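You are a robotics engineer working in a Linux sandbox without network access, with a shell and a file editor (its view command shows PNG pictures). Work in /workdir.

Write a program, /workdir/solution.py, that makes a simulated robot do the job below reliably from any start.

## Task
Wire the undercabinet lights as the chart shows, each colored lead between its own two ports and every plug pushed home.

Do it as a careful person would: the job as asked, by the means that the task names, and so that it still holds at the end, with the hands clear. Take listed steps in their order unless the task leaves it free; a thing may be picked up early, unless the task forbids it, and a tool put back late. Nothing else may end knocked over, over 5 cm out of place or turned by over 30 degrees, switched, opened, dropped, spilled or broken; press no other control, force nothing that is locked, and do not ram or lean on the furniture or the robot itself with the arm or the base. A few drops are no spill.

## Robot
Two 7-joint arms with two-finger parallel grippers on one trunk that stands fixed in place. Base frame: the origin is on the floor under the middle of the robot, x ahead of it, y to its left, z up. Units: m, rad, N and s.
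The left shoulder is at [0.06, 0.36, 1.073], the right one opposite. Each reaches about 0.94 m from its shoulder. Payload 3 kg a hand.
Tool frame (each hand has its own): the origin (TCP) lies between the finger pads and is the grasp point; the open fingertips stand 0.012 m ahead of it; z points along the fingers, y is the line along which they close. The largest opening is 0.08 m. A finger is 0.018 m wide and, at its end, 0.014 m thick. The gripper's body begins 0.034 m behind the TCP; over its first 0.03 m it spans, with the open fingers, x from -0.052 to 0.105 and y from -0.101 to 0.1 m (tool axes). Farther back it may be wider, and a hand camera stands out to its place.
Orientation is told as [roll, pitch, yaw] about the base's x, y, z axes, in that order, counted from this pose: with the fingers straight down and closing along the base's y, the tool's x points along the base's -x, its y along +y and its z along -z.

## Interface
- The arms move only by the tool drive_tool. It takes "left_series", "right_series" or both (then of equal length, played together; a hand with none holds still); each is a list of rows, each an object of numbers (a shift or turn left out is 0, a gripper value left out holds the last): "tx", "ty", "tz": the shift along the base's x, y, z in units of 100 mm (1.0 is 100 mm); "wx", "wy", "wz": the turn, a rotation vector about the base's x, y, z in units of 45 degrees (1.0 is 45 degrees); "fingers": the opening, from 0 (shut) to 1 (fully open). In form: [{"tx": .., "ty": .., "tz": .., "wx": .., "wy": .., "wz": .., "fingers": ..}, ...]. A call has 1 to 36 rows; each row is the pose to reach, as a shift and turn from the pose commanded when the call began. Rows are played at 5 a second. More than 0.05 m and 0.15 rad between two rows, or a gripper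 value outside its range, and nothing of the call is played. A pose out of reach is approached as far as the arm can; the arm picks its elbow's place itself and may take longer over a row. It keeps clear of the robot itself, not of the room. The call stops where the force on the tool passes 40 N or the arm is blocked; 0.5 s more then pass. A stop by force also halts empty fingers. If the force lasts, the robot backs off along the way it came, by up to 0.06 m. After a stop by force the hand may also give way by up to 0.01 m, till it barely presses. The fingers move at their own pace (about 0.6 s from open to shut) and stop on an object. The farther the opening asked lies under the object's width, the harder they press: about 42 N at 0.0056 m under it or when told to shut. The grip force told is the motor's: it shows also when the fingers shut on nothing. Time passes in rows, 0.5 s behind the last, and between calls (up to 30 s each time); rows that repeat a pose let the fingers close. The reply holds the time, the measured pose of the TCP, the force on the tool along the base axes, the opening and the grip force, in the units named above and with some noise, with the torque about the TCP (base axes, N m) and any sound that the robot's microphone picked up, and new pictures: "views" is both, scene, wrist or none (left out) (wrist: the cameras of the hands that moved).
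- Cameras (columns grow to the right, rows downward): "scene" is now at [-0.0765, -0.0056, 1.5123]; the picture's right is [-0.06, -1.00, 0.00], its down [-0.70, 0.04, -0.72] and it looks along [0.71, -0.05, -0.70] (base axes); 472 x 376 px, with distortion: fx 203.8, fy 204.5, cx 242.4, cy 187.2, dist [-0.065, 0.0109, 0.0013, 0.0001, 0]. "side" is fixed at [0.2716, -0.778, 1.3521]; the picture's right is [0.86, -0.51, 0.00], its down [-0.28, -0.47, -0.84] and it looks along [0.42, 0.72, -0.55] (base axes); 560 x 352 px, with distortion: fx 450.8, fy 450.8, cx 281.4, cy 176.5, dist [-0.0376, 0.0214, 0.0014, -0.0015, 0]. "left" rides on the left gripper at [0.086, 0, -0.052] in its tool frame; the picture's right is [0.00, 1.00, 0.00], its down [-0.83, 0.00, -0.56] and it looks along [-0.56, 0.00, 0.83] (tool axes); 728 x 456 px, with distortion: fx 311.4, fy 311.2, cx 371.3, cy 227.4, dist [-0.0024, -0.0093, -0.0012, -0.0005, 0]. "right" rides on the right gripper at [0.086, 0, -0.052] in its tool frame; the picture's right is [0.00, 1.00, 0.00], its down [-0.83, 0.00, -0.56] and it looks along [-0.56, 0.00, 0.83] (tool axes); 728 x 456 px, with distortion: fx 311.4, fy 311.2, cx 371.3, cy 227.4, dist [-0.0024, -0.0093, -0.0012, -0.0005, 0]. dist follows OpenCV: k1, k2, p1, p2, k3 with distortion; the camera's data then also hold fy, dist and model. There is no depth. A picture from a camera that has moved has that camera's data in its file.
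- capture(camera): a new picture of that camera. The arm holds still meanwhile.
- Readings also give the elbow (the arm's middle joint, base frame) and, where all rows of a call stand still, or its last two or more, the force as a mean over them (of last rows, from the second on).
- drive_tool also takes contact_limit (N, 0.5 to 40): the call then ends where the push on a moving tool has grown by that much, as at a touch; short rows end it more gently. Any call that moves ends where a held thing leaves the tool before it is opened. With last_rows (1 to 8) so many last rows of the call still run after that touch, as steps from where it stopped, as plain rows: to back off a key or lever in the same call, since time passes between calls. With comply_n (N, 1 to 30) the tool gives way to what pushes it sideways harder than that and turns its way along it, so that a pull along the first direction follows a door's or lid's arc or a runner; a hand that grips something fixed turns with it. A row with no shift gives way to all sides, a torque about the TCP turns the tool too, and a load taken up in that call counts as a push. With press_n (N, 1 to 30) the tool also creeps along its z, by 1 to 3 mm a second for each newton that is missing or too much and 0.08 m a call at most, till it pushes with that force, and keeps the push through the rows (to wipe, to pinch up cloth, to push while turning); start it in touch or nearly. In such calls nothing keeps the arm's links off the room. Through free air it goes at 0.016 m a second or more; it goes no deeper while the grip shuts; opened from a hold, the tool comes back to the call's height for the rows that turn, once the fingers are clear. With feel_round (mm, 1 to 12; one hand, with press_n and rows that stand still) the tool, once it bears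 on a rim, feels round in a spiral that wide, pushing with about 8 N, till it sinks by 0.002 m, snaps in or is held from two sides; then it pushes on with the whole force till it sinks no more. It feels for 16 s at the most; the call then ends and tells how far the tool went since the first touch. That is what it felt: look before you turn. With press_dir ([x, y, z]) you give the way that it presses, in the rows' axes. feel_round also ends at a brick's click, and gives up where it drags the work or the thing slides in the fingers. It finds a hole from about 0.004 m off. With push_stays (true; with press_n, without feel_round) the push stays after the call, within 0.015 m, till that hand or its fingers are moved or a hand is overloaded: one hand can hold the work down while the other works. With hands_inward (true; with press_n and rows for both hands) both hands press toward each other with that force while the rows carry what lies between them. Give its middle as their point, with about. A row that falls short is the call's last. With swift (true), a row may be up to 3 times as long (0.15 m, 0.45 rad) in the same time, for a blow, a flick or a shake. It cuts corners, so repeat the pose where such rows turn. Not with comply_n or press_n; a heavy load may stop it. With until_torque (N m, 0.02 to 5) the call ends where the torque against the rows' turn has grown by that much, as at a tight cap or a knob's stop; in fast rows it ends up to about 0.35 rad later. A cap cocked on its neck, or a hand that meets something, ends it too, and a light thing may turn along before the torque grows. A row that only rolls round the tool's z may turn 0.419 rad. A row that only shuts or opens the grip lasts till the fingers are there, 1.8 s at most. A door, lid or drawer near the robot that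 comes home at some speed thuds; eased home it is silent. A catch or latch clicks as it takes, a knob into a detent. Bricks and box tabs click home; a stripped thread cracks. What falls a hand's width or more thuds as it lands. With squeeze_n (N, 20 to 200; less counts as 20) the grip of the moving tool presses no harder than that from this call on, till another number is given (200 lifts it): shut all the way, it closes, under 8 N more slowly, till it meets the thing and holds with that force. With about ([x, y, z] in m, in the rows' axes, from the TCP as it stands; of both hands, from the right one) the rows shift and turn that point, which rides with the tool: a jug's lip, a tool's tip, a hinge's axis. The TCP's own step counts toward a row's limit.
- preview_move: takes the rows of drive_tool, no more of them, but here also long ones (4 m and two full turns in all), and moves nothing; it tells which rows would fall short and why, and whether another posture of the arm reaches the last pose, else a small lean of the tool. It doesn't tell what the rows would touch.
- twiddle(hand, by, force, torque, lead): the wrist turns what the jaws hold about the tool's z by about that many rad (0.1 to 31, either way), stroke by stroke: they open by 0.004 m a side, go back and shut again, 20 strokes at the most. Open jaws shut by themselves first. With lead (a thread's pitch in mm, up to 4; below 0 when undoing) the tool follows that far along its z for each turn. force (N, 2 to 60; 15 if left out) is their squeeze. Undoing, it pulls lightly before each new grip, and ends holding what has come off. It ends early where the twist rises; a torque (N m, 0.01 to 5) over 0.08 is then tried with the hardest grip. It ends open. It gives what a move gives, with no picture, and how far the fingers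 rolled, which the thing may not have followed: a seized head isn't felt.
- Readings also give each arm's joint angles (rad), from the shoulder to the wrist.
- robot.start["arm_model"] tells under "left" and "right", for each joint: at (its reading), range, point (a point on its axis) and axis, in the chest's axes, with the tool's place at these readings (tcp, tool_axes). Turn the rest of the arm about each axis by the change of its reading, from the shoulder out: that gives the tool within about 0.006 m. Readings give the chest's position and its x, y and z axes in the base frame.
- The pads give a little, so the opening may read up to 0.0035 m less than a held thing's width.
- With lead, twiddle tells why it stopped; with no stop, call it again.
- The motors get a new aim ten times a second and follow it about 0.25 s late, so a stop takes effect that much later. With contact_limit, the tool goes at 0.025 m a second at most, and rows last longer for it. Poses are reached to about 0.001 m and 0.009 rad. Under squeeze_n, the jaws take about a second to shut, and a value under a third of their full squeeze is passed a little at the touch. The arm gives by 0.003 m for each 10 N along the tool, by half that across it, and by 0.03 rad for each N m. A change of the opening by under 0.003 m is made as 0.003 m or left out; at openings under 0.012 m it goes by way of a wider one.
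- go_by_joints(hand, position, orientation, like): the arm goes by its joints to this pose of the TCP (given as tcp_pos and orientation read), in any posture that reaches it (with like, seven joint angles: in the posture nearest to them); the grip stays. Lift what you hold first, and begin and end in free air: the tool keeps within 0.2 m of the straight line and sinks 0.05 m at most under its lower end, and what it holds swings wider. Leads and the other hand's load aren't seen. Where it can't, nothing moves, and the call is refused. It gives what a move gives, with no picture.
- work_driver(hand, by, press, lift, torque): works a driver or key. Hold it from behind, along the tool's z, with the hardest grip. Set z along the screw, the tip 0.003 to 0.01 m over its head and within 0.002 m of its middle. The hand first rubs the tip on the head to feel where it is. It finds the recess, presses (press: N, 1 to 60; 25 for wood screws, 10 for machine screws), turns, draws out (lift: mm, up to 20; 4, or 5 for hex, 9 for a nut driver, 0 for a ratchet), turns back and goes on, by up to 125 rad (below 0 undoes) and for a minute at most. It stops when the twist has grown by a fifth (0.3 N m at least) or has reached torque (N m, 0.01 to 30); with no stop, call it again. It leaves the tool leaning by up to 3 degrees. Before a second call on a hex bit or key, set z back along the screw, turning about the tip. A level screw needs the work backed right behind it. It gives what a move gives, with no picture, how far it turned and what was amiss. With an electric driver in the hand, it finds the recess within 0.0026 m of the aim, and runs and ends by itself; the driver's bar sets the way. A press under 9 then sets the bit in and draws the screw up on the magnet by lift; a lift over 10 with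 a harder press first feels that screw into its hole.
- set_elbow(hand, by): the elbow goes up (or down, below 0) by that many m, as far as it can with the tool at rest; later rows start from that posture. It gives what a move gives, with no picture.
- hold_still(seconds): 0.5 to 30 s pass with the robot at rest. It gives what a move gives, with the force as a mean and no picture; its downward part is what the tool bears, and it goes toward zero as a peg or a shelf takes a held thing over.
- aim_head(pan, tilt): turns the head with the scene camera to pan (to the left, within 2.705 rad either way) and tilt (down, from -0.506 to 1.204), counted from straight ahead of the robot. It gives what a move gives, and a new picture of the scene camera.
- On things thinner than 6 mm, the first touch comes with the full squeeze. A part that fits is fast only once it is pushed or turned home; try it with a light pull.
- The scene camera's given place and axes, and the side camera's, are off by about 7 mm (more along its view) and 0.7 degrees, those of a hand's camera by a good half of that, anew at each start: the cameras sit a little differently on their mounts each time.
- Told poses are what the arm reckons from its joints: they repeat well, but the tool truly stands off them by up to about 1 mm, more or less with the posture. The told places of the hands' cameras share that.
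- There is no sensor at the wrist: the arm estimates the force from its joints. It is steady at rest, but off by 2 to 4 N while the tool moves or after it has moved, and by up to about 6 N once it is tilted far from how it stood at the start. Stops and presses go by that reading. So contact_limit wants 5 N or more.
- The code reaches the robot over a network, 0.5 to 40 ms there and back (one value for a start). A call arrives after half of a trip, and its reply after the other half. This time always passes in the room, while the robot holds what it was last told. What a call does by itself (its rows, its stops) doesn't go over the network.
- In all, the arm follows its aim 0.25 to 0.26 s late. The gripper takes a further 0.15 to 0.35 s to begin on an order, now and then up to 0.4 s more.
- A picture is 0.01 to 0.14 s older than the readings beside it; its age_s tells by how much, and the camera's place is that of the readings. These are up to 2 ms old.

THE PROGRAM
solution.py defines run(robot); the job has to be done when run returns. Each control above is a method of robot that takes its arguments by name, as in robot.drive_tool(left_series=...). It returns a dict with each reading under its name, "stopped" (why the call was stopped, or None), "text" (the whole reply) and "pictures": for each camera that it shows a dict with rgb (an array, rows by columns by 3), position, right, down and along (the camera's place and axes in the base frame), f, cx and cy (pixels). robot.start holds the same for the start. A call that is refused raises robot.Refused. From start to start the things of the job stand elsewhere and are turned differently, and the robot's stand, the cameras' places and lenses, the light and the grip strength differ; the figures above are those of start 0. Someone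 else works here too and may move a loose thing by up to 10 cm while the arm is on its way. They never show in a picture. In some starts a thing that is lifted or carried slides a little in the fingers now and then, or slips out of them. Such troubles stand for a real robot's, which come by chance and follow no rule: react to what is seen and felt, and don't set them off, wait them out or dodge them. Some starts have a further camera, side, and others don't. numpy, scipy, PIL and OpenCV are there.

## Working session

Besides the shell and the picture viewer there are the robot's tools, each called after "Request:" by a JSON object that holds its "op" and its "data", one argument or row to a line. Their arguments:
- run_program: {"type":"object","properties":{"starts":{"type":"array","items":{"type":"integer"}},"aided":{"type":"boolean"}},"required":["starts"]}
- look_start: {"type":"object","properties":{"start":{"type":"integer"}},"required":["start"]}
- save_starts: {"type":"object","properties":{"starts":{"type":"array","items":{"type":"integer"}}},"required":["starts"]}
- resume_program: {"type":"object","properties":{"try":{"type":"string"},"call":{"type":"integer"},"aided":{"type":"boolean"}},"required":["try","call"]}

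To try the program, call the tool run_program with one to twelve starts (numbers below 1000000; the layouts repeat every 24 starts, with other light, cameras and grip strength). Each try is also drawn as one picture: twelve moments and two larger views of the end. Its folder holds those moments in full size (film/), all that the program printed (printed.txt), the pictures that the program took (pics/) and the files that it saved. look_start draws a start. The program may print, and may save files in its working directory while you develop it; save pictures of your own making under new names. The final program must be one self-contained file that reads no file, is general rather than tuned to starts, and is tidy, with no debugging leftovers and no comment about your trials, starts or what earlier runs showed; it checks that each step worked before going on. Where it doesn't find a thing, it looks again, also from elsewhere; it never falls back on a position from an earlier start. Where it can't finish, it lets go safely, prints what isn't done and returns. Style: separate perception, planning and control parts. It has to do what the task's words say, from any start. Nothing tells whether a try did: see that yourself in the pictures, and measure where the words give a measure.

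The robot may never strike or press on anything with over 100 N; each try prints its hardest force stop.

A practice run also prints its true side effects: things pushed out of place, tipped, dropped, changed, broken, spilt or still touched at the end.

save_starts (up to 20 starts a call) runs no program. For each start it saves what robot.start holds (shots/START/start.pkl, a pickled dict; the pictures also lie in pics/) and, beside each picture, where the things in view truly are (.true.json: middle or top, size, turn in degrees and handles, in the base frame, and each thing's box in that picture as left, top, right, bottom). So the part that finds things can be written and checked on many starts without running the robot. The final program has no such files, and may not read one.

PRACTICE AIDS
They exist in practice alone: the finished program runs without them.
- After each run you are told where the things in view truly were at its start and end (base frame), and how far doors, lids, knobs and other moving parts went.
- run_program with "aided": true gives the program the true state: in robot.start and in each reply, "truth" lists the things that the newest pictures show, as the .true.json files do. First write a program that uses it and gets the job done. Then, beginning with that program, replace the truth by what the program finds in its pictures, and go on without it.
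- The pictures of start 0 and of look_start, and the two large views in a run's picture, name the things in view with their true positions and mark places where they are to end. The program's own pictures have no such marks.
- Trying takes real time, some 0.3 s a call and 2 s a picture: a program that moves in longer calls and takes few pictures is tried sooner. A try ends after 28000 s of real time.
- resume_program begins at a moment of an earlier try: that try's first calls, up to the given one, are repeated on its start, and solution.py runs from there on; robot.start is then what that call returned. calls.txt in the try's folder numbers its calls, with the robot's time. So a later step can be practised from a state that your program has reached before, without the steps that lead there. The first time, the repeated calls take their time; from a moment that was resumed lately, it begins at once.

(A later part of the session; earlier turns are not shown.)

```bash
cd /workdir/dev; cat src/35_plugs.py; cat t52.py
```

```text
def fused_evidence(views, colour, points):
    """The views' evidence for a colour at these places, nearer views counting for more."""
    total, weights = 0.0, 0.15
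    for view in views:
        values = sample(view.evidence[colour], view.project(points))
        weight = np.minimum(0.3 / np.linalg.norm(points - view.pose.p, axis=-1), 1.5) ** 2
        total = total + weight * values
        weights = weights + weight * (values != 0.0)
    return total / weights


def share_of_leads(views, places):
    """How much of the bench top around each place the views show as leads, or do not show."""
    around = [(x, y, CORD_RADIUS) for x, y in itertools.product(np.linspace(-0.027, 0.027, 19), repeat=2)]
    values = np.array([sample(np.max(list(view.evidence.values()), 0), view.project(places[:, None] + around))
                       for view in views])
    return (np.maximum(values, 0.0).mean((0, 2)) + 0.002) / ((values != 0.0).mean((0, 2)) + 0.002)


def outline_model():
    """Points on a plug's edges: place, edge direction, the two faces that meet, and rounding."""
    bevel = 0.0008
    low = np.array([PLUG_REAR, -PLUG_HALF, -PLUG_HALF]) + bevel
    high = np.array([PLUG_FRONT, PLUG_HALF, PLUG_HALF]) - bevel
    rows = []
    for along, first, second in ((0, 1, 2), (1, 0, 2), (2, 0, 1)):
        shares = (0.12, 0.37, 0.63, 0.88) if along == 0 else (0.22, 0.78)
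        for a, b, share in itertools.product((0, 1), (0, 1), shares):
            mix = np.zeros(3)
            mix[[along, first, second]] = share, a, b
            faces = np.eye(3)[[first, second]] * [[2 * a - 1], [2 * b - 1]]
            rows.append((low + mix * (high - low), np.eye(3)[along], *faces, bevel))
    return [np.array(column) for column in zip(*rows)]


OUTLINE = outline_model()
SLEEVE_PLACES = np.repeat([-0.016, -0.019, -0.022], 2)
SLEEVE_RADII = np.repeat([0.0040, 0.0036, 0.0033], 2)
BODY_POINTS = np.array(list(itertools.product(np.linspace(PLUG_REAR + 0.003, PLUG_FRONT - 0.003, 5),
                                              (-0.004, 0.0, 0.004), [0.0])))


def outline(pose, eye):
    """Points on the plug's silhouette as seen from the eye, and its outward normals there."""
    places, directions, first, second, rounding = OUTLINE
    sight = unit(places - pose.inverse().apply(eye))
    on_edge = (sight * first).sum(1) * (sight * second).sum(1) < 0
    normals = unit(np.cross(sight, directions))
    normals *= np.sign((normals * (first + second)).sum(1))[:, None]
    sleeve = SLEEVE_PLACES[:, None] * [1.0, 0.0, 0.0]
    flanks = unit(np.cross(sleeve - pose.inverse().apply(eye), [1.0, 0.0, 0.0]))
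    flanks[1::2] *= -1
    points = np.vstack([(places + rounding[:, None] * normals)[on_edge],
                        sleeve + SLEEVE_RADII[:, None] * flanks])
    return pose.apply(points), np.vstack([normals[on_edge], flanks]) @ pose.axes.T


def edge_offsets(view, colour, pose, reach):
    """Silhouette points, their normals, how far out the seen edge lies, and how clear it is."""
    points, normals = outline(pose, view.pose.p)
    reach = max(reach, 2.5 / view.pixels_per_metre(pose.p))
    steps = np.linspace(-reach, reach, 13)[:, None]
    profile = sample(view.evidence[colour], view.project(points[:, None] + steps * normals[:, None]))
    clarity = ramp(profile[:, :2].mean(1), 0.1, 0.7) * ramp(profile[:, -2:].mean(1), -0.35, -0.85)
    return points, normals, reach * np.trapezoid(profile, axis=1) / 12, clarity


def fit_plug(views, colour, start, spread, expected=None):
    """Fit a plug's pose to its silhouettes.

    spread tells how far the pose may be from the expected one: shifts, then turns, in
    that pose's own axes.  Each view may also be a little off by itself.
    """
    expected = expected or start
    pose, slack = start, np.zeros((len(views), 3))
    for reach in (0.006, 0.005, 0.004, 0.003, 0.0025, 0.002):
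        stray = np.r_[(pose.p - expected.p) @ expected.axes,
                      turn_between(expected.axes, pose.axes) @ expected.axes]
        sigmas = np.r_[spread, np.tile([0.0007, 0.0007, 0.0003], len(views))]
        rows, targets = [np.diag(1 / sigmas)], [-np.r_[stray, np.zeros(slack.size)] / sigmas]
        for k, view in enumerate(views):
            shifted = pose.shifted(view.pose.axes[:, :2] @ slack[k, :2])
            points, normals, offsets, clarity = edge_offsets(view, colour, shifted, reach)
            noise = 0.0003 + 0.6 / view.pixels_per_metre(pose.p)
            weights = clarity / noise / np.hypot(1.0, 2 * (offsets - slack[k, 2]) / reach)
            block = np.zeros((len(points), len(sigmas)))
            block[:, :3] = normals @ expected.axes
            block[:, 3:6] = np.cross(points - shifted.p, normals) @ expected.axes
            block[:, 6 + 3 * k:9 + 3 * k] = np.c_[normals @ view.pose.axes[:, :2], np.ones(len(points))]
            rows.append(block * weights[:, None])
            targets.append((offsets + block[:, 6 + 3 * k:8 + 3 * k] @ slack[k, :2]) * weights)
        step = np.linalg.lstsq(np.vstack(rows), np.concatenate(targets), rcond=None)[0]
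        pose = Pose(pose.p + expected.axes @ step[:3],
                    Rotation.from_rotvec(expected.axes @ step[3:6]).as_matrix() @ pose.axes)
        slack = step[6:].reshape(-1, 3)
    return pose


def plug_likeness(views, colour, pose):
    """From 0 to 1: how well the colour fills the plug's body and ends at its outline."""
    filled = fused_evidence(views, colour, pose.apply(BODY_POINTS)).mean()
    edges = [clarity * ramp(abs(offsets), 0.003, 0.001)
             for view in views if sample(view.clear, view.project(pose.p)) > 0.5
             for _, _, offsets, clarity in [edge_offsets(view, colour, pose, 0.004)]]
    return max(filled, 0.0) * np.sqrt(np.concatenate(edges).mean()) if edges else 0.0


def plug_guesses(views, colour):
    """Rough poses of level plugs of this colour, the likeliest first."""
    step = 0.002
    xs, ys = np.arange(-BENCH_DEPTH - 0.03, 0.02, step), np.arange(-BENCH_HALF_WIDTH, BENCH_HALF_WIDTH, step)
    inside = np.vstack([BODY_POINTS[:, :2], [(x, 0.0) for x in (-0.014, -0.018, -0.022, -0.026)] * 2])
    outside = np.array([(x, sign * y) for sign in (-1, 1) for x, y in (
        (0.022, 0.005), (0.01, 0.012), (0.001, 0.012), (-0.008, 0.012), (-0.019, 0.008), (-0.023, 0.007))])
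    headings = np.arange(24) * np.pi / 12
    cells = np.einsum("hij,nj->hni", frame(headings)[:, :2, :2], np.vstack([inside, outside])) / step
    weights = np.r_[np.full(len(inside), 0.6 / len(inside)), np.full(len(outside), -0.4 / len(outside))]
    found = []
    for height in (PLUG_HALF, 0.016, 0.026, 0.036):
        grid = ((xs[0], ys[0], height), (step, 0.0, 0.0), (0.0, step, 0.0), (len(xs), len(ys)))
        layers = np.array([view.flatten(view.evidence[colour], *grid) for view in views])
        level = layers.sum(0) / ((layers != 0).sum(0, dtype=np.float32) + 0.15)
        centres = np.argwhere(cv2.blur(level, (5, 5)) > 0.3)[:, ::-1]
        if len(centres):
            scores = sample(level, centres[:, None, None] + cells) @ weights - 3.0 * height
            found += [(row.max(), (xs[i], ys[j], height), headings[row.argmax()])
                      for (i, j), row in zip(centres, scores)]
    guesses = []
    for score, place, heading in sorted(found, reverse=True):
        if score > 0.25 and all(np.hypot(*(place - other.p)[:2]) > 0.013 for other in guesses):
            guesses.append(Pose(np.array(place), frame(heading)))
    return guesses


LYING_FLAT = np.array([0.01, 0.01, 0.0002, 0.005, 0.005, 0.5])
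LYING_ANYHOW = np.array([0.01, 0.01, 0.008, 0.06, 0.15, 0.5])
PROPPED_UP = np.array([0.01, 0.01, 0.008, 0.3, 0.3, 0.5])


def settle_plug(views, colour, guess):
    """The pose of a loose plug, flat on the bench unless the views clearly say otherwise, and its likeness."""
    level = Pose(guess.p, frame(guess.heading))
    pose = fit_plug(views, colour, guess, LYING_ANYHOW, level)
    if pose.p[2] < PLUG_HALF + 0.003 and abs(pose.rise) < 0.09:
        flat = Pose(np.r_[pose.p[:2], PLUG_HALF], frame(pose.heading))
        pose = fit_plug(views, colour, pose, LYING_FLAT, flat)
    likeness = plug_likeness(views, colour, pose)
    if likeness < 0.6 or pose.rise < -0.3:
        on_its_nose = Pose(np.r_[guess.p[:2], 0.017], frame(guess.heading, -0.65, 0.4))
        propped = fit_plug(views, colour, on_its_nose, PROPPED_UP)
        if propped.rise < -0.63 and (better := plug_likeness(views, colour, propped)) > likeness + 0.03:
            return propped, better
    return pose, likeness


def overlaps(pose, other):
    """Whether a plug at this pose would share its place with the other plug or its sleeve."""
    body = pose.apply([(x, 0.0, 0.0) for x in (-0.008, 0.0, 0.008)])
    whole = other.apply([(x, 0.0, 0.0) for x in np.arange(-0.026, 0.012, 0.004)])
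    return np.linalg.norm((body[:, None] - whole) * (1.0, 1.0, 0.5), axis=-1).min() < 0.0095


def find_loose_plugs(views, colour, count, taken):
    """Up to so many poses of plugs of this colour, other than those already taken."""
    found = []
    for guess in plug_guesses(views, colour)[:12]:
        if not any(overlaps(guess, other) for other in taken + [pose for pose, likeness in found if likeness > 0.6]):
            found.append(settle_plug(views, colour, guess))
    chosen = []
    for pose, likeness in sorted(found, key=lambda entry: -entry[1]):
        if likeness > 0.24 and not any(overlaps(pose, other) for other in taken + chosen):
            chosen.append(pose)
    return chosen[:count]


def trace_cord(views, colour, pose, length=0.55 * CORD_LENGTH, step=0.005, width=70):
    """Follow the cord from a plug's sleeve by a beam search; stop where it is lost."""
    swings, dips = (a.ravel() for a in np.meshgrid(np.linspace(-0.36, 0.36, 7), (-0.13, 0.0, 0.13)))
    bends = 4.0 * swings ** 2 + 5.0 * dips ** 2
    paths = pose.apply([[SLEEVE_END, 0.0, 0.0]])[None]
    headings = np.array([pose.heading + np.pi])
    rises, scores = np.array([-pose.rise]), np.zeros((1, 1))
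    for _ in range(round(length / step)):
        heading, rise = (headings[:, None] + swings).ravel(), (rises[:, None] + dips).ravel()
        parents = np.repeat(np.arange(len(paths)), len(swings))
        ends = paths[parents, -1] + step * np.stack(
            [np.cos(heading) * np.cos(rise), np.sin(heading) * np.cos(rise), np.sin(rise)], 1)
        grounded = ends[:, 2] < CORD_RADIUS
        ends[grounded, 2], rise[grounded] = CORD_RADIUS, 0.0
        seen = fused_evidence(views, colour, np.stack([ends, (ends + paths[parents, -1]) / 2])).mean(0)
        total = (scores[parents, -1] + seen - np.tile(bends, len(paths))
                 - 4.0 * ends[:, 2] - 0.5 * rise ** 2 - 2.0 * (ends[:, 0] > 0))
        order = np.argsort(-total)[:6 * width]
        cells = np.c_[ends[order] / 0.0015, heading[order] / 0.2].round()
        keep = order[np.sort(np.unique(cells, axis=0, return_index=True)[1])[:width]]
        paths = np.concatenate([paths[parents[keep]], ends[keep, None]], 1)
        scores = np.c_[scores[parents[keep]], total[keep]]
        headings, rises = heading[keep], rise[keep]
    return paths[0, :max((scores[0] + 0.25 * np.arange(scores.shape[1])).argmax(), 2) + 1]


@dataclass(frozen=True, eq=False)
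class Plug:
    """A plug with its half of the cord.

    port is the port that it is home in, if any.  A hidden plug is known only by its cord.
    """

    colour: str
    pose: Pose
    cord: np.ndarray
    port: int | None = None
    hidden: bool = False


def home_pose(mouth):
    return Pose(mouth - (PLUG_FRONT, 0.0, 0.0), np.eye(3))


def port_evidence(views, colour, mouth):
    """From -1 to 1: how clearly the views show a plug of this colour in the port, home or not."""
    rear = [(x, 0.0, 0.0) for x in np.linspace(SLEEVE_END, PLUG_REAR + 0.006, 8)]
    return fused_evidence(views, colour, home_pose(mouth).apply(rear)).mean()


def hidden_partner(views, plug):
    """The plug at the far end of this one's cord, as far as the cord can be followed."""
    cord = trace_cord(views, plug.colour, plug.pose, CORD_LENGTH)[::-1]
    if path_length(cord) < 0.5 * CORD_LENGTH:
        return []
    x, y, _ = cord[0] - cord[2]
    axes = frame(np.arctan2(y, x))
    place = np.r_[(cord[0] - SLEEVE_END * axes[:, 0])[:2], max(cord[0, 2], PLUG_HALF)]
    return [Plug(plug.colour, Pose(place, axes), cord[:len(cord) // 2], hidden=True)]


def find_plugs(views, ports, chart, filled):
    """All the plugs that can be found; filled holds the ports whose plugs are home."""
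    plugs = []
    for colour in COLOURS:
        own = [port for port, wanted in enumerate(chart) if wanted == colour]
        homes = [port for port in own if port in filled]
        poses = [home_pose(ports[port]) for port in homes]
        if len(poses) < 2:
            poses += find_loose_plugs(views, colour, 2 - len(poses), poses)
        for port in own:
            ajar = home_pose(ports[port]).shifted((-0.004, 0.0, 0.0))
            if not any(overlaps(ajar, pose) for pose in poses) and port_evidence(views, colour, ports[port]) > 0.4:
                poses.append(ajar)
        pair = [Plug(colour, pose, trace_cord(views, colour, pose), port)
                for pose, port in zip(poses, (homes + [None, None])[:2])]
        plugs += pair + (hidden_partner(views, pair[0]) if len(pair) == 1 else [])
    return plugs


def seen_again(plug, views):
    """The plug and its cord as these views show them, starting from where they were."""
    if plug.hidden:
        return plug
    pose = settle_plug(views, plug.colour, plug.pose)[0] if plug.port is None else plug.pose
    return replace(plug, pose=pose, cord=trace_cord(views, plug.colour, pose))


def has_moved(view, plug):
    """Whether a new view shows that the plug or its cord is no longer where it was seen."""
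    points = np.vstack([plug.pose.apply(BODY_POINTS), plug.cord])
    near = cv2.dilate(view.evidence[plug.colour], np.ones((9, 9)))
    values = sample(near, view.project(points[np.linalg.norm(points - view.pose.p, axis=1) < 0.25]))
    return (values < -0.6).sum() > 8 + (values > 0.0).sum()


def cross_edge_contrast(view, places, axes):
    """How well the picture shows the three cross edges of a plug, for each of these poses."""
    logs = np.log(cv2.GaussianBlur(view.rgb.astype(np.float32), (0, 0), 0.8) + 12.0)
    steps = cv2.Sobel(logs, -1, 0, 1, ksize=1)
    across, beside_cord = np.linspace(-1.0, 1.0, 8), np.r_[np.linspace(-1.0, -0.75, 4), np.linspace(0.75, 1.0, 4)]
    edges = np.array([[(x, y, z) for y in ys] for x, ys, z in ((PLUG_FRONT, 0.0047 * across, PLUG_HALF),
                                                               (PLUG_REAR, 0.0057 * across, PLUG_HALF),
                                                               (PLUG_REAR, 0.0063 * beside_cord, -PLUG_HALF))])
    points = np.einsum("...ij,ekj->...eki", axes, 0.96 * edges) + places[:, None, None]
    contrast = np.linalg.norm(np.median(sample(steps, view.project(points)), axis=2), axis=-1)
    return np.tanh(contrast / 0.18) @ (2.0, 1.0, 1.0)


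def pin_height_error(view, expected):
    """How much higher than expected the pin of a held plug is."""
    lifts, rises = (a.ravel() for a in np.meshgrid(np.linspace(-0.008, 0.008, 65), np.linspace(-0.42, 0.42, 25)))
    contrast = cross_edge_contrast(view, expected.apply(lifts[:, None] * UP), expected.axes @ frame(0.0, rises))
    best = (contrast - 100.0 * abs(lifts) - 2.9 * abs(rises)).argmax()
    return lifts[best] + PIN_TIP * np.sin(rises[best])


def standing_out(views, ports):
    """For each port: how much farther out than most of the others its plug stands."""
    trials, gaps = np.arange(-0.004, 0.0125, 0.00025), []
    for mouth in ports:
        places = home_pose(mouth).p - np.outer(trials, (1.0, 0.0, 0.0))
        contrast = sum(cross_edge_contrast(view, places, np.eye(3)) / np.linalg.norm(mouth - view.pose.p) ** 4
                       for view in views if sample(view.clear, view.project(mouth + PLUG_HALF * UP)) > 0.5)
        gaps.append(trials[np.argmax(contrast)])
    return gaps - np.median(gaps)


def apparent_retreat(earlier, later, points):
    """How far a patch seems to have moved away from the devices between two rounds of the same views."""
    shifts = np.array(list(itertools.product(np.arange(-0.005, 0.002, 0.0002), np.linspace(-0.002, 0.002, 9), [0.0])))
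    mismatch = 1e-3 * abs(shifts[:, 0])
    for old, new in zip(earlier, later):
        seen = sample(old.clear, old.project(points)) * sample(new.clear, new.project(points))
        changes = sample(new.detail, new.project(points + shifts[:, None])) - sample(old.detail, old.project(points))
        mismatch += np.tanh((changes ** 2).sum(-1) / 0.05) @ seen / np.linalg.norm(points[0] - old.pose.p) ** 3
    return -shifts[mismatch.argmin(), 0]


def creep_of_plug(earlier, later, mouth):
    """How far the plug in this port has crept out between two rounds of the same views."""
    across = np.linspace(-1.0, 1.0, 13)
    top = [(x, 0.006 * y, PLUG_HALF) for x in np.arange(PLUG_REAR, PLUG_FRONT - 0.001, 0.001) for y in across]
    sleeve = [(x, 0.005 * y, 0.003) for x in np.arange(SLEEVE_END, PLUG_REAR, 0.001) for y in across]
    label = [(0.0, 0.014 * y, z) for z in np.arange(0.012, 0.032, 0.001) for y in across]
    return (apparent_retreat(earlier, later, home_pose(mouth).apply(top + sleeve))
            - apparent_retreat(earlier, later, mouth + label))
from lib import *
from multiprocessing import Pool
def one(name):
    R=Run(name);S=[e for i,e in R.of('survey')];last=[R.view(v) for v in S[-1]['views'][:4]];out=[]
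    for port in range(12):
        first=[k for k,e in enumerate(S) if port in e['filled']]
        if not first or first[0]==len(S)-1: continue
        V=[R.view(v) for v in S[first[0]]['views'][:4]];c=1000*creep_of_plug(V,last,R.ports[port]);im=None
        if abs(c)>0.7:
            k=min((2,3),key=lambda k:abs(V[k].pose.p[1]-R.ports[port][1]))
            im=np.hstack([crop_overlay(x[k],home_pose(R.ports[port]),0.03,200)[::-1,::-1] for x in (V,last)]).copy();cv2.putText(im,'%s:%d %.1f'%(name[-4:],port,c),(3,18),0,0.6,(255,255,0),2)
        out.append((name[-4:],port,c,im))
    return out
if __name__=='__main__':
  with Pool(2) as P: A=sum(P.map(one,[os.path.basename(d) for d in sorted(glob.glob('../runs/01[3568]_*'))]),[])
  c=np.array([a[2] for a in A]);print(len(c),sorted(Counter(c.round(1).tolist()).items()))
  save(grid([a[3] for a in A if a[3] is not None][:20],4))
```

```bash
cd /workdir/dev; cat src/00_head.py src/70_arms.py
```

```text
"""Wire the undercabinet lights as the chart shows.

The two hand cameras calibrate themselves, find the bench, the row of ports and the
chart, and then survey the leads before every move.  A planner picks the next plug so
that wired leads cover loose plugs as little as possible; a plug that cannot be taken
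where it lies is first moved to a free place.

Unless a name says otherwise, places are given in the bench frame: x into the ports
(zero at the devices' fronts), y to the left along the row, z up from the bench top.
"""
import itertools
from collections import Counter
from dataclasses import dataclass, replace
from functools import cache, cached_property

import cv2
import numpy as np
from scipy import ndimage
from scipy.optimize import least_squares
from scipy.spatial.transform import Rotation

# --------------------------------------------------------------------------------------
# Sizes of the parts (m) and plain geometry
# --------------------------------------------------------------------------------------

COLOURS = ("red", "yellow", "green", "blue", "black", "white")
SIDES = ("left", "right")

PLUG_HALF = 0.007  # half the width of a plug's square body
PLUG_FRONT = 0.014  # this and the next three: along the plug's axis, from its middle
PLUG_REAR = -0.012
PIN_TIP = 0.024
SLEEVE_END = -0.024
CORD_RADIUS = 0.0023
CORD_LENGTH = 0.315
HOLE_RADIUS = 0.0032
DEVICE_TOP = 0.074
BENCH_DEPTH = 0.245  # from the devices to the front edge
BENCH_HALF_WIDTH = 0.55
PORT_BAND = np.array([0.02, 0.05])  # heights between which ports are looked for

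UP = np.array([0.0, 0.0, 1.0])
FINGERS_DOWN = np.diag([-1.0, 1.0, -1.0])


class Trouble(Exception):
    """Something that the job needs could not be found or done."""


def unit(v):
    v = np.asarray(v, float)
    return v / np.maximum(np.linalg.norm(v, axis=-1, keepdims=True), 1e-12)


def wrap(angle):
    return (angle + np.pi) % (2 * np.pi) - np.pi


def frame(heading=0.0, rise=0.0, roll=0.0):
    """Axes whose x has this heading, rises by this angle and is rolled about itself."""
    angles = np.stack(np.broadcast_arrays(heading, np.negative(rise), roll), -1)
    return Rotation.from_euler("ZYX", angles).as_matrix()


def tool_axes(heading=0.0, tilt=0.0, roll=0.0):
    """Tool axes with the fingers down, leaning by tilt toward the heading."""
    return frame(heading, 0.0, roll) @ frame(0.0, tilt) @ FINGERS_DOWN


def turn_between(start, end):
    return Rotation.from_matrix(end @ start.T).as_rotvec()


def path_length(points):
    return np.linalg.norm(np.diff(points, axis=-2), axis=-1).sum(-1)


def ramp(value, zero_at, one_at):
    return np.clip((value - zero_at) / (one_at - zero_at), 0.0, 1.0)


@dataclass(frozen=True, eq=False)
class Pose:
    """A place and a set of axes (columns)."""

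    p: np.ndarray
    axes: np.ndarray

    def __matmul__(self, other):
        return Pose(self.apply(other.p), self.axes @ other.axes)

    def apply(self, points):
        return np.asarray(points) @ self.axes.T + self.p

    def inverse(self):
        return Pose(-self.p @ self.axes, self.axes.T)

    def shifted(self, shift):
        return Pose(self.p + shift, self.axes)

    @property
    def heading(self):
        return np.arctan2(self.axes[1, 0], self.axes[0, 0])

    @property
    def rise(self):
        return np.arcsin(self.axes[2, 0])


SAME_PLACE = Pose(np.zeros(3), np.eye(3))


# --------------------------------------------------------------------------------------
# Control: moving the arms
# --------------------------------------------------------------------------------------

FULL_OPENING = 0.08
ROWS_PER_SECOND = 5
TRAVEL, CARRY, CREEP = 0.24, 0.16, 0.025  # speeds in m/s


@dataclass(frozen=True, eq=False)
class Step:
    """Go straight to a tool pose (None: stay), with the fingers set to this opening."""

    pose: Pose | None = None
    speed: float = TRAVEL
    opening: float | None = None


class Arm:
    """One arm: its readings, its commanded pose, and its own reckoning of camera and bench."""

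    def __init__(self, side, readings):
        self.side = side
        self.sign = 1.0 if side == "left" else -1.0
        self.bench = SAME_PLACE
        self.mount = SAME_PLACE
        self.read(readings)
        self.aim = self.measured

    def read(self, readings):
        turn = Rotation.from_euler("xyz", readings[f"{self.side}_orientation"]).as_matrix()
        self.measured = Pose(np.array(readings[f"{self.side}_tcp_pos"], float), turn @ FINGERS_DOWN)
        self.opening = readings[f"{self.side}_gripper_width"]
        self.force = np.array(readings[f"{self.side}_wrist_force"], float)

    @property
    def pose(self):
        return self.bench.inverse() @ self.measured

    @property
    def shoulder(self):
        return self.bench.inverse().apply(SHOULDERS[self.side])

    def is_at(self, pose, distance, angle):
        return (np.linalg.norm(pose.p - self.pose.p) < distance
                and np.linalg.norm(turn_between(pose.axes, self.pose.axes)) < angle)

    def view(self, picture, opening=None):
        return View(picture, self.opening if opening is None else opening, self.mount, self.bench.inverse())

    def within_reach(self, pose):
        """The pose, drawn toward the shoulder as far as the arm's length asks."""
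        lack = max(0.02 - spare_reach(self.shoulder, pose.p, pose.axes), 0.0)
        return pose.shifted(1.2 * lack * unit((self.shoulder - pose.p) * (1.0, 1.0, 0.0)))

    def waypoints(self, steps):
        """One pose (base frame) and opening for each row."""
        points, start = [], self.aim
        for step in steps:
            end = start if step.pose is None else self.bench @ step.pose
            shift, turn = end.p - start.p, turn_between(start.axes, end.axes)
            count = int(np.ceil(max(np.linalg.norm(shift) * ROWS_PER_SECOND / step.speed,
                                    np.linalg.norm(turn) / 0.145, 1.0)))
            points += [(Pose(start.p + share * shift, Rotation.from_rotvec(share * turn).as_matrix() @ start.axes),
                        step.opening) for share in np.arange(1, count + 1) / count]
            start = end
        return points

    def row(self, pose, opening):
        values = np.r_[(pose.p - self.aim.p) / 0.1, turn_between(self.aim.axes, pose.axes) / (np.pi / 4)]
        row = dict(zip(("tx", "ty", "tz", "wx", "wy", "wz"), values.tolist()))
        return row if opening is None else {**row, "fingers": float(ramp(opening, 0.0, FULL_OPENING))}


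class Arms:
    """Both arms, driven together."""

    def __init__(self, robot):
        self.robot = robot
        self.by_side = {side: Arm(side, robot.start) for side in SIDES}

    def __iter__(self):
        return iter(self.by_side.values())

    def other(self, arm):
        return next(other for other in self if other is not arm)

    def move(self, plans, pressing=False, look=False, **options):
        """Play each arm's steps and return the last reply; a stop ends the move."""
        paths = {arm: arm.waypoints(steps) for arm, steps in plans.items()}
        length = max(map(len, paths.values()))
        for first in range(0, length, 36):
            rows = range(first, min(first + 36, length))
            pieces = {arm: [path[min(k, len(path) - 1)] for k in rows] for arm, path in paths.items()}
            series = {f"{arm.side}_series": [arm.row(*point) for point in piece] for arm, piece in pieces.items()}
            views = {"views": "wrist"} if look and rows.stop == length else {}
            reply = self.robot.drive_tool(**series, **views, **options)
            for arm in self:
                arm.read(reply)
            for arm, piece in pieces.items():
                arm.aim = piece[-1][0]
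                strayed = not pressing and not arm.is_at(arm.bench.inverse() @ arm.aim, 0.0016, 0.025)
                if reply["stopped"] or strayed or "press_n" in options:
                    arm.aim = arm.measured
            if reply["stopped"]:
                break
        return reply

    def photograph(self, plans):
        """Move, come to rest, and return a picture from each hand that was given steps."""
        reply = self.move({arm: steps + [Step()] for arm, steps in plans.items()}, look=True)
        pictures = reply.get("pictures") or {}
        return {arm: pictures.get(arm.side) or self.capture(arm) for arm in plans}

    def capture(self, arm):
        """A picture from a hand at rest; its next rows then count from where it truly came to stand."""
        arm.aim = arm.measured
        return self.robot.capture(camera=arm.side)["pictures"][arm.side]


def touch_bench(arms, places):
    """Touch the bench top lightly at a place for each arm, and return how high each found it."""

    def fingertips_at(arm, height, speed):
        return [Step(Pose(places[arm] + (height + FINGERTIP) * UP, FINGERS_DOWN), speed, 0.0)]

    tops = {}
    for height in (0.07, 0.03):
        arms.move({arm: fingertips_at(arm, height, TRAVEL) for arm in arms})
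    for arm in arms:
        if not arms.move({arm: fingertips_at(arm, -0.02, 0.5 * CREEP)}, contact_limit=7.0)["stopped"]:
            arms.move({each: fingertips_at(each, 0.1, CARRY) for each in arms})
            raise Trouble("the bench top is not where it seemed to be")
        tops[arm] = arm.pose.p[2] - FINGERTIP
        arms.move({arm: fingertips_at(arm, 0.07, CARRY)})
    return tops
```

```bash
cd /workdir/dev; sed -n 1,75p src/10_view.py; cat ed.py; cat lib.py | head -60; cat mkresume.py
```

```text
# --------------------------------------------------------------------------------------
# Perception: pictures and the cameras' mounts
# --------------------------------------------------------------------------------------


def sample(image, pixels):
    """Bilinear samples of an image at pixel places of any shape; zero outside it."""
    flat = np.asarray(pixels, np.float32).reshape(-1, 2)
    padded = np.zeros(((len(flat) // 1024 + 1) * 1024, 2), np.float32)
    padded[:len(flat)] = flat
    values = cv2.remap(image, padded.reshape(-1, 1024, 2), None, cv2.INTER_LINEAR)
    tail = image.shape[2:]
    return values.reshape((-1,) + tail)[:len(flat)].reshape(pixels.shape[:-1] + tail)


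def told_camera_pose(picture):
    u, _, vt = np.linalg.svd(np.array([picture[k] for k in ("right", "down", "along")]).T)
    return Pose(np.array(picture["position"], float), u @ vt)


class View:
    """An undistorted picture of a hand camera, with the camera's pose."""

    CAMERA_IN_TOOL = Pose(np.array([0.086, 0.0, -0.052]),
                          np.array([[0.0, -0.828, -0.561], [1.0, 0.0, 0.0], [0.0, -0.561, 0.828]]))

    def __init__(self, picture, opening, mount=SAME_PLACE, base=SAME_PLACE):
        """The mount corrects the told pose; base is the robot's base in the working frame."""
        self.matrix = np.array([[picture["f"], 0.0, picture["cx"]],
                                [0.0, picture.get("fy", picture["f"]), picture["cy"]],
                                [0.0, 0.0, 1.0]])
        self.rgb = cv2.undistort(np.ascontiguousarray(picture["rgb"]), self.matrix,
                                 np.array(picture.get("dist", np.zeros(5)), float))
        self.opening = opening
        self.mount = mount
        self.pose = base @ told_camera_pose(picture) @ mount

    def project(self, points, pose=None):
        pose = pose or self.pose
        local = (np.asarray(points) - pose.p) @ pose.axes
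        depth = np.maximum(local[..., 2:], 1e-4)
        return local[..., :2] / depth * self.matrix.diagonal()[:2] + self.matrix[:2, 2]

    def local_rays(self, pixels):
        flat = (np.asarray(pixels, float) - self.matrix[:2, 2]) / self.matrix.diagonal()[:2]
        return unit(np.concatenate([flat, np.ones(flat.shape[:-1] + (1,))], -1))

    def rays(self, pixels):
        return self.local_rays(pixels) @ self.pose.axes.T

    def pixels_per_metre(self, point):
        return self.matrix[0, 0] / max((point - self.pose.p) @ self.pose.axes[:, 2], 1e-3)

    def flatten(self, image, origin, step_right, step_down, size):
        """The image as it lies on a plane; size is (columns, rows)."""
        grid = np.stack([step_right, step_down, np.asarray(origin) - self.pose.p], 1)
        return cv2.warpPerspective(image, self.matrix @ self.pose.axes.T @ grid, size,
                                   flags=cv2.INTER_LINEAR | cv2.WARP_INVERSE_MAP)

    @cached_property
    def clear(self):
        """One where the picture is not hidden by the hand's own fingers."""
        mask = np.zeros(self.rgb.shape[:2], np.float32)
        mask[3:-3, 3:-3] = 1.0
        camera = self.CAMERA_IN_TOOL @ self.mount
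        inner = self.opening / 2 - 0.001
        for sign, (low, high) in itertools.product((-1, 1), ((0, 1), (1, 2))):
            levels = ((0.0135, 0.0, 0.017), (-0.007, 0.0, 0.017), (-0.036, 0.009, 0.034))
            corners = [(x, sign * (inner + y), z) for z, *ys in (levels[low], levels[high])
                       for y in ys for x in (-0.011, 0.011)]
            outline = cv2.convexHull(self.project(corners, camera).round().astype(np.int32))
            cv2.fillConvexPoly(mask, outline, 0.0)
        return mask

    @cached_property
def sub(f,a,b,n=1):
    f='/workdir/dev/src/'+f;s=open(f).read(); assert s.count(a)>=1,(f,a); open(f,'w').write(s.replace(a,b) if n==0 else s.replace(a,b,n))
import glob,json,pickle,os,sys,time
from PIL import Image
HERE=os.path.dirname(os.path.abspath(__file__))
for _f in sorted(glob.glob(HERE+'/src/*.py')): exec(compile(open(_f).read(),_f,'exec'))
def picture(path):
    d=json.load(open(path.replace('.png','.json')));d['rgb']=np.array(Image.open(path).convert('RGB'));return d
def truth(s):
    T={}
    for f in glob.glob(f'{HERE}/../shots/{s%24}/pics/*.true.json'):
        for t in json.load(open(f))['things']:
            if 'plug' in t['name']: T[(t['name'].split()[0],tuple(t['centre']))]=t
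    return [(k[0],np.array(k[1]),np.radians(t['yaw']+90),t['tilt']) for k,t in T.items()]
def save(im,name='a'): Image.fromarray(np.clip(im,0,255).astype(np.uint8)).save(f'{HERE}/../v/{name}.png')
RGB={'red':(255,40,40),'yellow':(255,220,0),'blue':(40,100,255),'black':(200,0,200),'white':(255,255,255),'green':(0,220,0)}
def paint(v):
    return sum(np.clip(v.evidence[c][...,None]*0.5+0.5,0,1)*(v.evidence[c][...,None]>-0.9)*(abs(v.evidence[c][...,None])>1e-6)*np.clip(v.evidence[c][...,None]+0.3,0,1)*np.array(RGB[c]) for c in COLOURS)
def crop_overlay(v,pose,size=0.045,px=300,img=None):
    c=v.project(pose.p);r=size*v.pixels_per_metre(pose.p);k=px/(2*r)
    M=np.array([[k,0,px/2-k*c[0]],[0,k,px/2-k*c[1]]])
    im=cv2.warpAffine(v.rgb if img is None else img,M,(px,px),flags=cv2.INTER_CUBIC)
    for q in v.project(np.vstack([outline(pose,v.pose.p)[0],pose.apply([[PIN_TIP,0,0]])])):
        cv2.circle(im,tuple(np.round(M@np.r_[q,1]).astype(int)),1,(0,255,255),-1)
    return im
def grid(tiles,cols):
    tiles=list(tiles)+[tiles[0]*0]*(-len(tiles)%cols)
    return np.vstack([np.hstack(tiles[i:i+cols]) for i in range(0,len(tiles),cols)])
def rr(p):
    h,r,ro=Rotation.from_matrix(p.axes).as_euler('ZYX',degrees=True);return -r,ro
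def draw_leads(v,items):
    im=v.rgb.copy()
    for c,p,cord in items:
        cv2.polylines(im,[(v.project(cord)*8).round().astype(np.int32)],False,(0,255,255) if c!='white' else (0,0,255),1,cv2.LINE_AA,3)
        for q in v.project(outline(p,v.pose.p)[0]): cv2.circle(im,tuple(np.round(q).astype(int)),0,(0,255,255) if c!='white' else (0,0,255),-1)
    return im
def topview(plugs,ports,errand=None,k=1500,extra=()):
    im=np.full((int(0.33*k),int(1.0*k),3),(150,125,95),np.uint8)
    f=lambda P:(np.stack([(0.5-np.asarray(P)[...,1])*k,(0.03-np.asarray(P)[...,0])*k],-1)*8).round().astype(np.int32)
    cv2.line(im,(0,int(.03*k)),(k,int(.03*k)),(0,0,0))
    for p in ports: cv2.circle(im,tuple(f(p)),24,(0,0,0),-1,cv2.LINE_AA,3)
    col=dict(RGB,black=(0,0,0))
    for p in plugs:
        cv2.polylines(im,[f(p.cord)],False,col[p.colour],4,cv2.LINE_AA,3)
        cv2.fillConvexPoly(im,f(p.pose.apply([(.014,.007,0),(.024,0,0),(.014,-.007,0),(-.012,-.007,0),(-.024,0,0),(-.012,.007,0)])),col[p.colour],cv2.LINE_AA,3)
    for e in extra: cv2.polylines(im,[f(e)],False,(255,255,255),1,cv2.LINE_AA,3)
    if errand:
        g=errand.grasp
        for T in [g.tool]+([errand.rest] if errand.rest else []):
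            for s in (-1,1): cv2.polylines(im,[f(T.apply([(x,s*(g.opening/2+y),.012) for x,y in((-.009,0),(.009,0),(.009,.014),(-.009,.014))]))],True,(0,255,255),1,cv2.LINE_AA,3)
            cv2.polylines(im,[f(T.apply([(-.021,-.101,-.034),(.021,-.101,-.034),(.021,.101,-.034),(-.021,.101,-.034)]))],True,(0,255,255),1,cv2.LINE_AA,3)
        cv2.circle(im,tuple(f(ports[errand.port])),48,(0,255,255),1,cv2.LINE_AA,3)
    return im
class Run:
    def __init__(s,name):
        s.dir=f'{HERE}/../runs/{name}';s.L=pickle.load(open(s.dir+'/log.pkl','rb'));s.files={}
        for f in sorted(glob.glob(s.dir+'/pics/*.json')):
            if 'true' in f: continue
            d=json.load(open(f));s.files.setdefault((tuple(d['position']),tuple(d['along'])),[]).append(f[:-5]+'.png')
        s.order={}
        for e in s.L:
            if e['kind']=='setup': s.ports=e['ports'];s.chart=e['chart'];s.bench={k:Pose(*a[2:]) for k,a in e['arms'].items()};s.sh={k:b.inverse().apply(SHOULDERS[k]) for k,b in s.bench.items()}
from lib import *
# mkresume.py run:survey ... -> resume.py (appended to the dev build)
D=[]
for a in sys.argv[1:]:
    name,k=a.split(':');R=Run(name.replace('_','_start'));e=R.of('survey')[int(k)][1];s=R.of('setup')[0][1]
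    D.append(dict(t=e['t'],ports=s['ports'].tolist(),chart=list(s['chart']),arms={k:[x.tolist() for x in v] for k,v in s['arms'].items()},filled=sorted(e['filled'])))
    print(a,'call',e['call'],'t',e['t'],[l.strip()[:60] for l in open(R.dir+'/calls.txt') if l.split() and l.split()[0].rstrip(':.')==str(e['call'])])
open('resume.py','w').write('_D=%r\n'%D+'''
_d=[None]
def _pc(j):
    d=_d[0]=min(_D,key=lambda d:abs(d['t']-j.arms.robot.start['time_s']));_log('RESUME',d['t'],j.arms.robot.start['time_s'])
    for a in j.arms:
        v=list(map(np.array,d['arms'][a.side]));a.mount=Pose(*v[:2]);a.bench=Pose(*v[2:])
    return np.array(d['ports']),d['chart']
Setup.__init__=lambda j,arms:setattr(j,'arms',arms)
Setup.ports_and_chart=_pc;_wrap(Setup,'ports_and_chart',_a_ports)
_wrap(Wiring,'__init__',lambda r,t,j,*a:j.filled.update(_d[0]['filled']))
MOST_ERRANDS=12
''')
```

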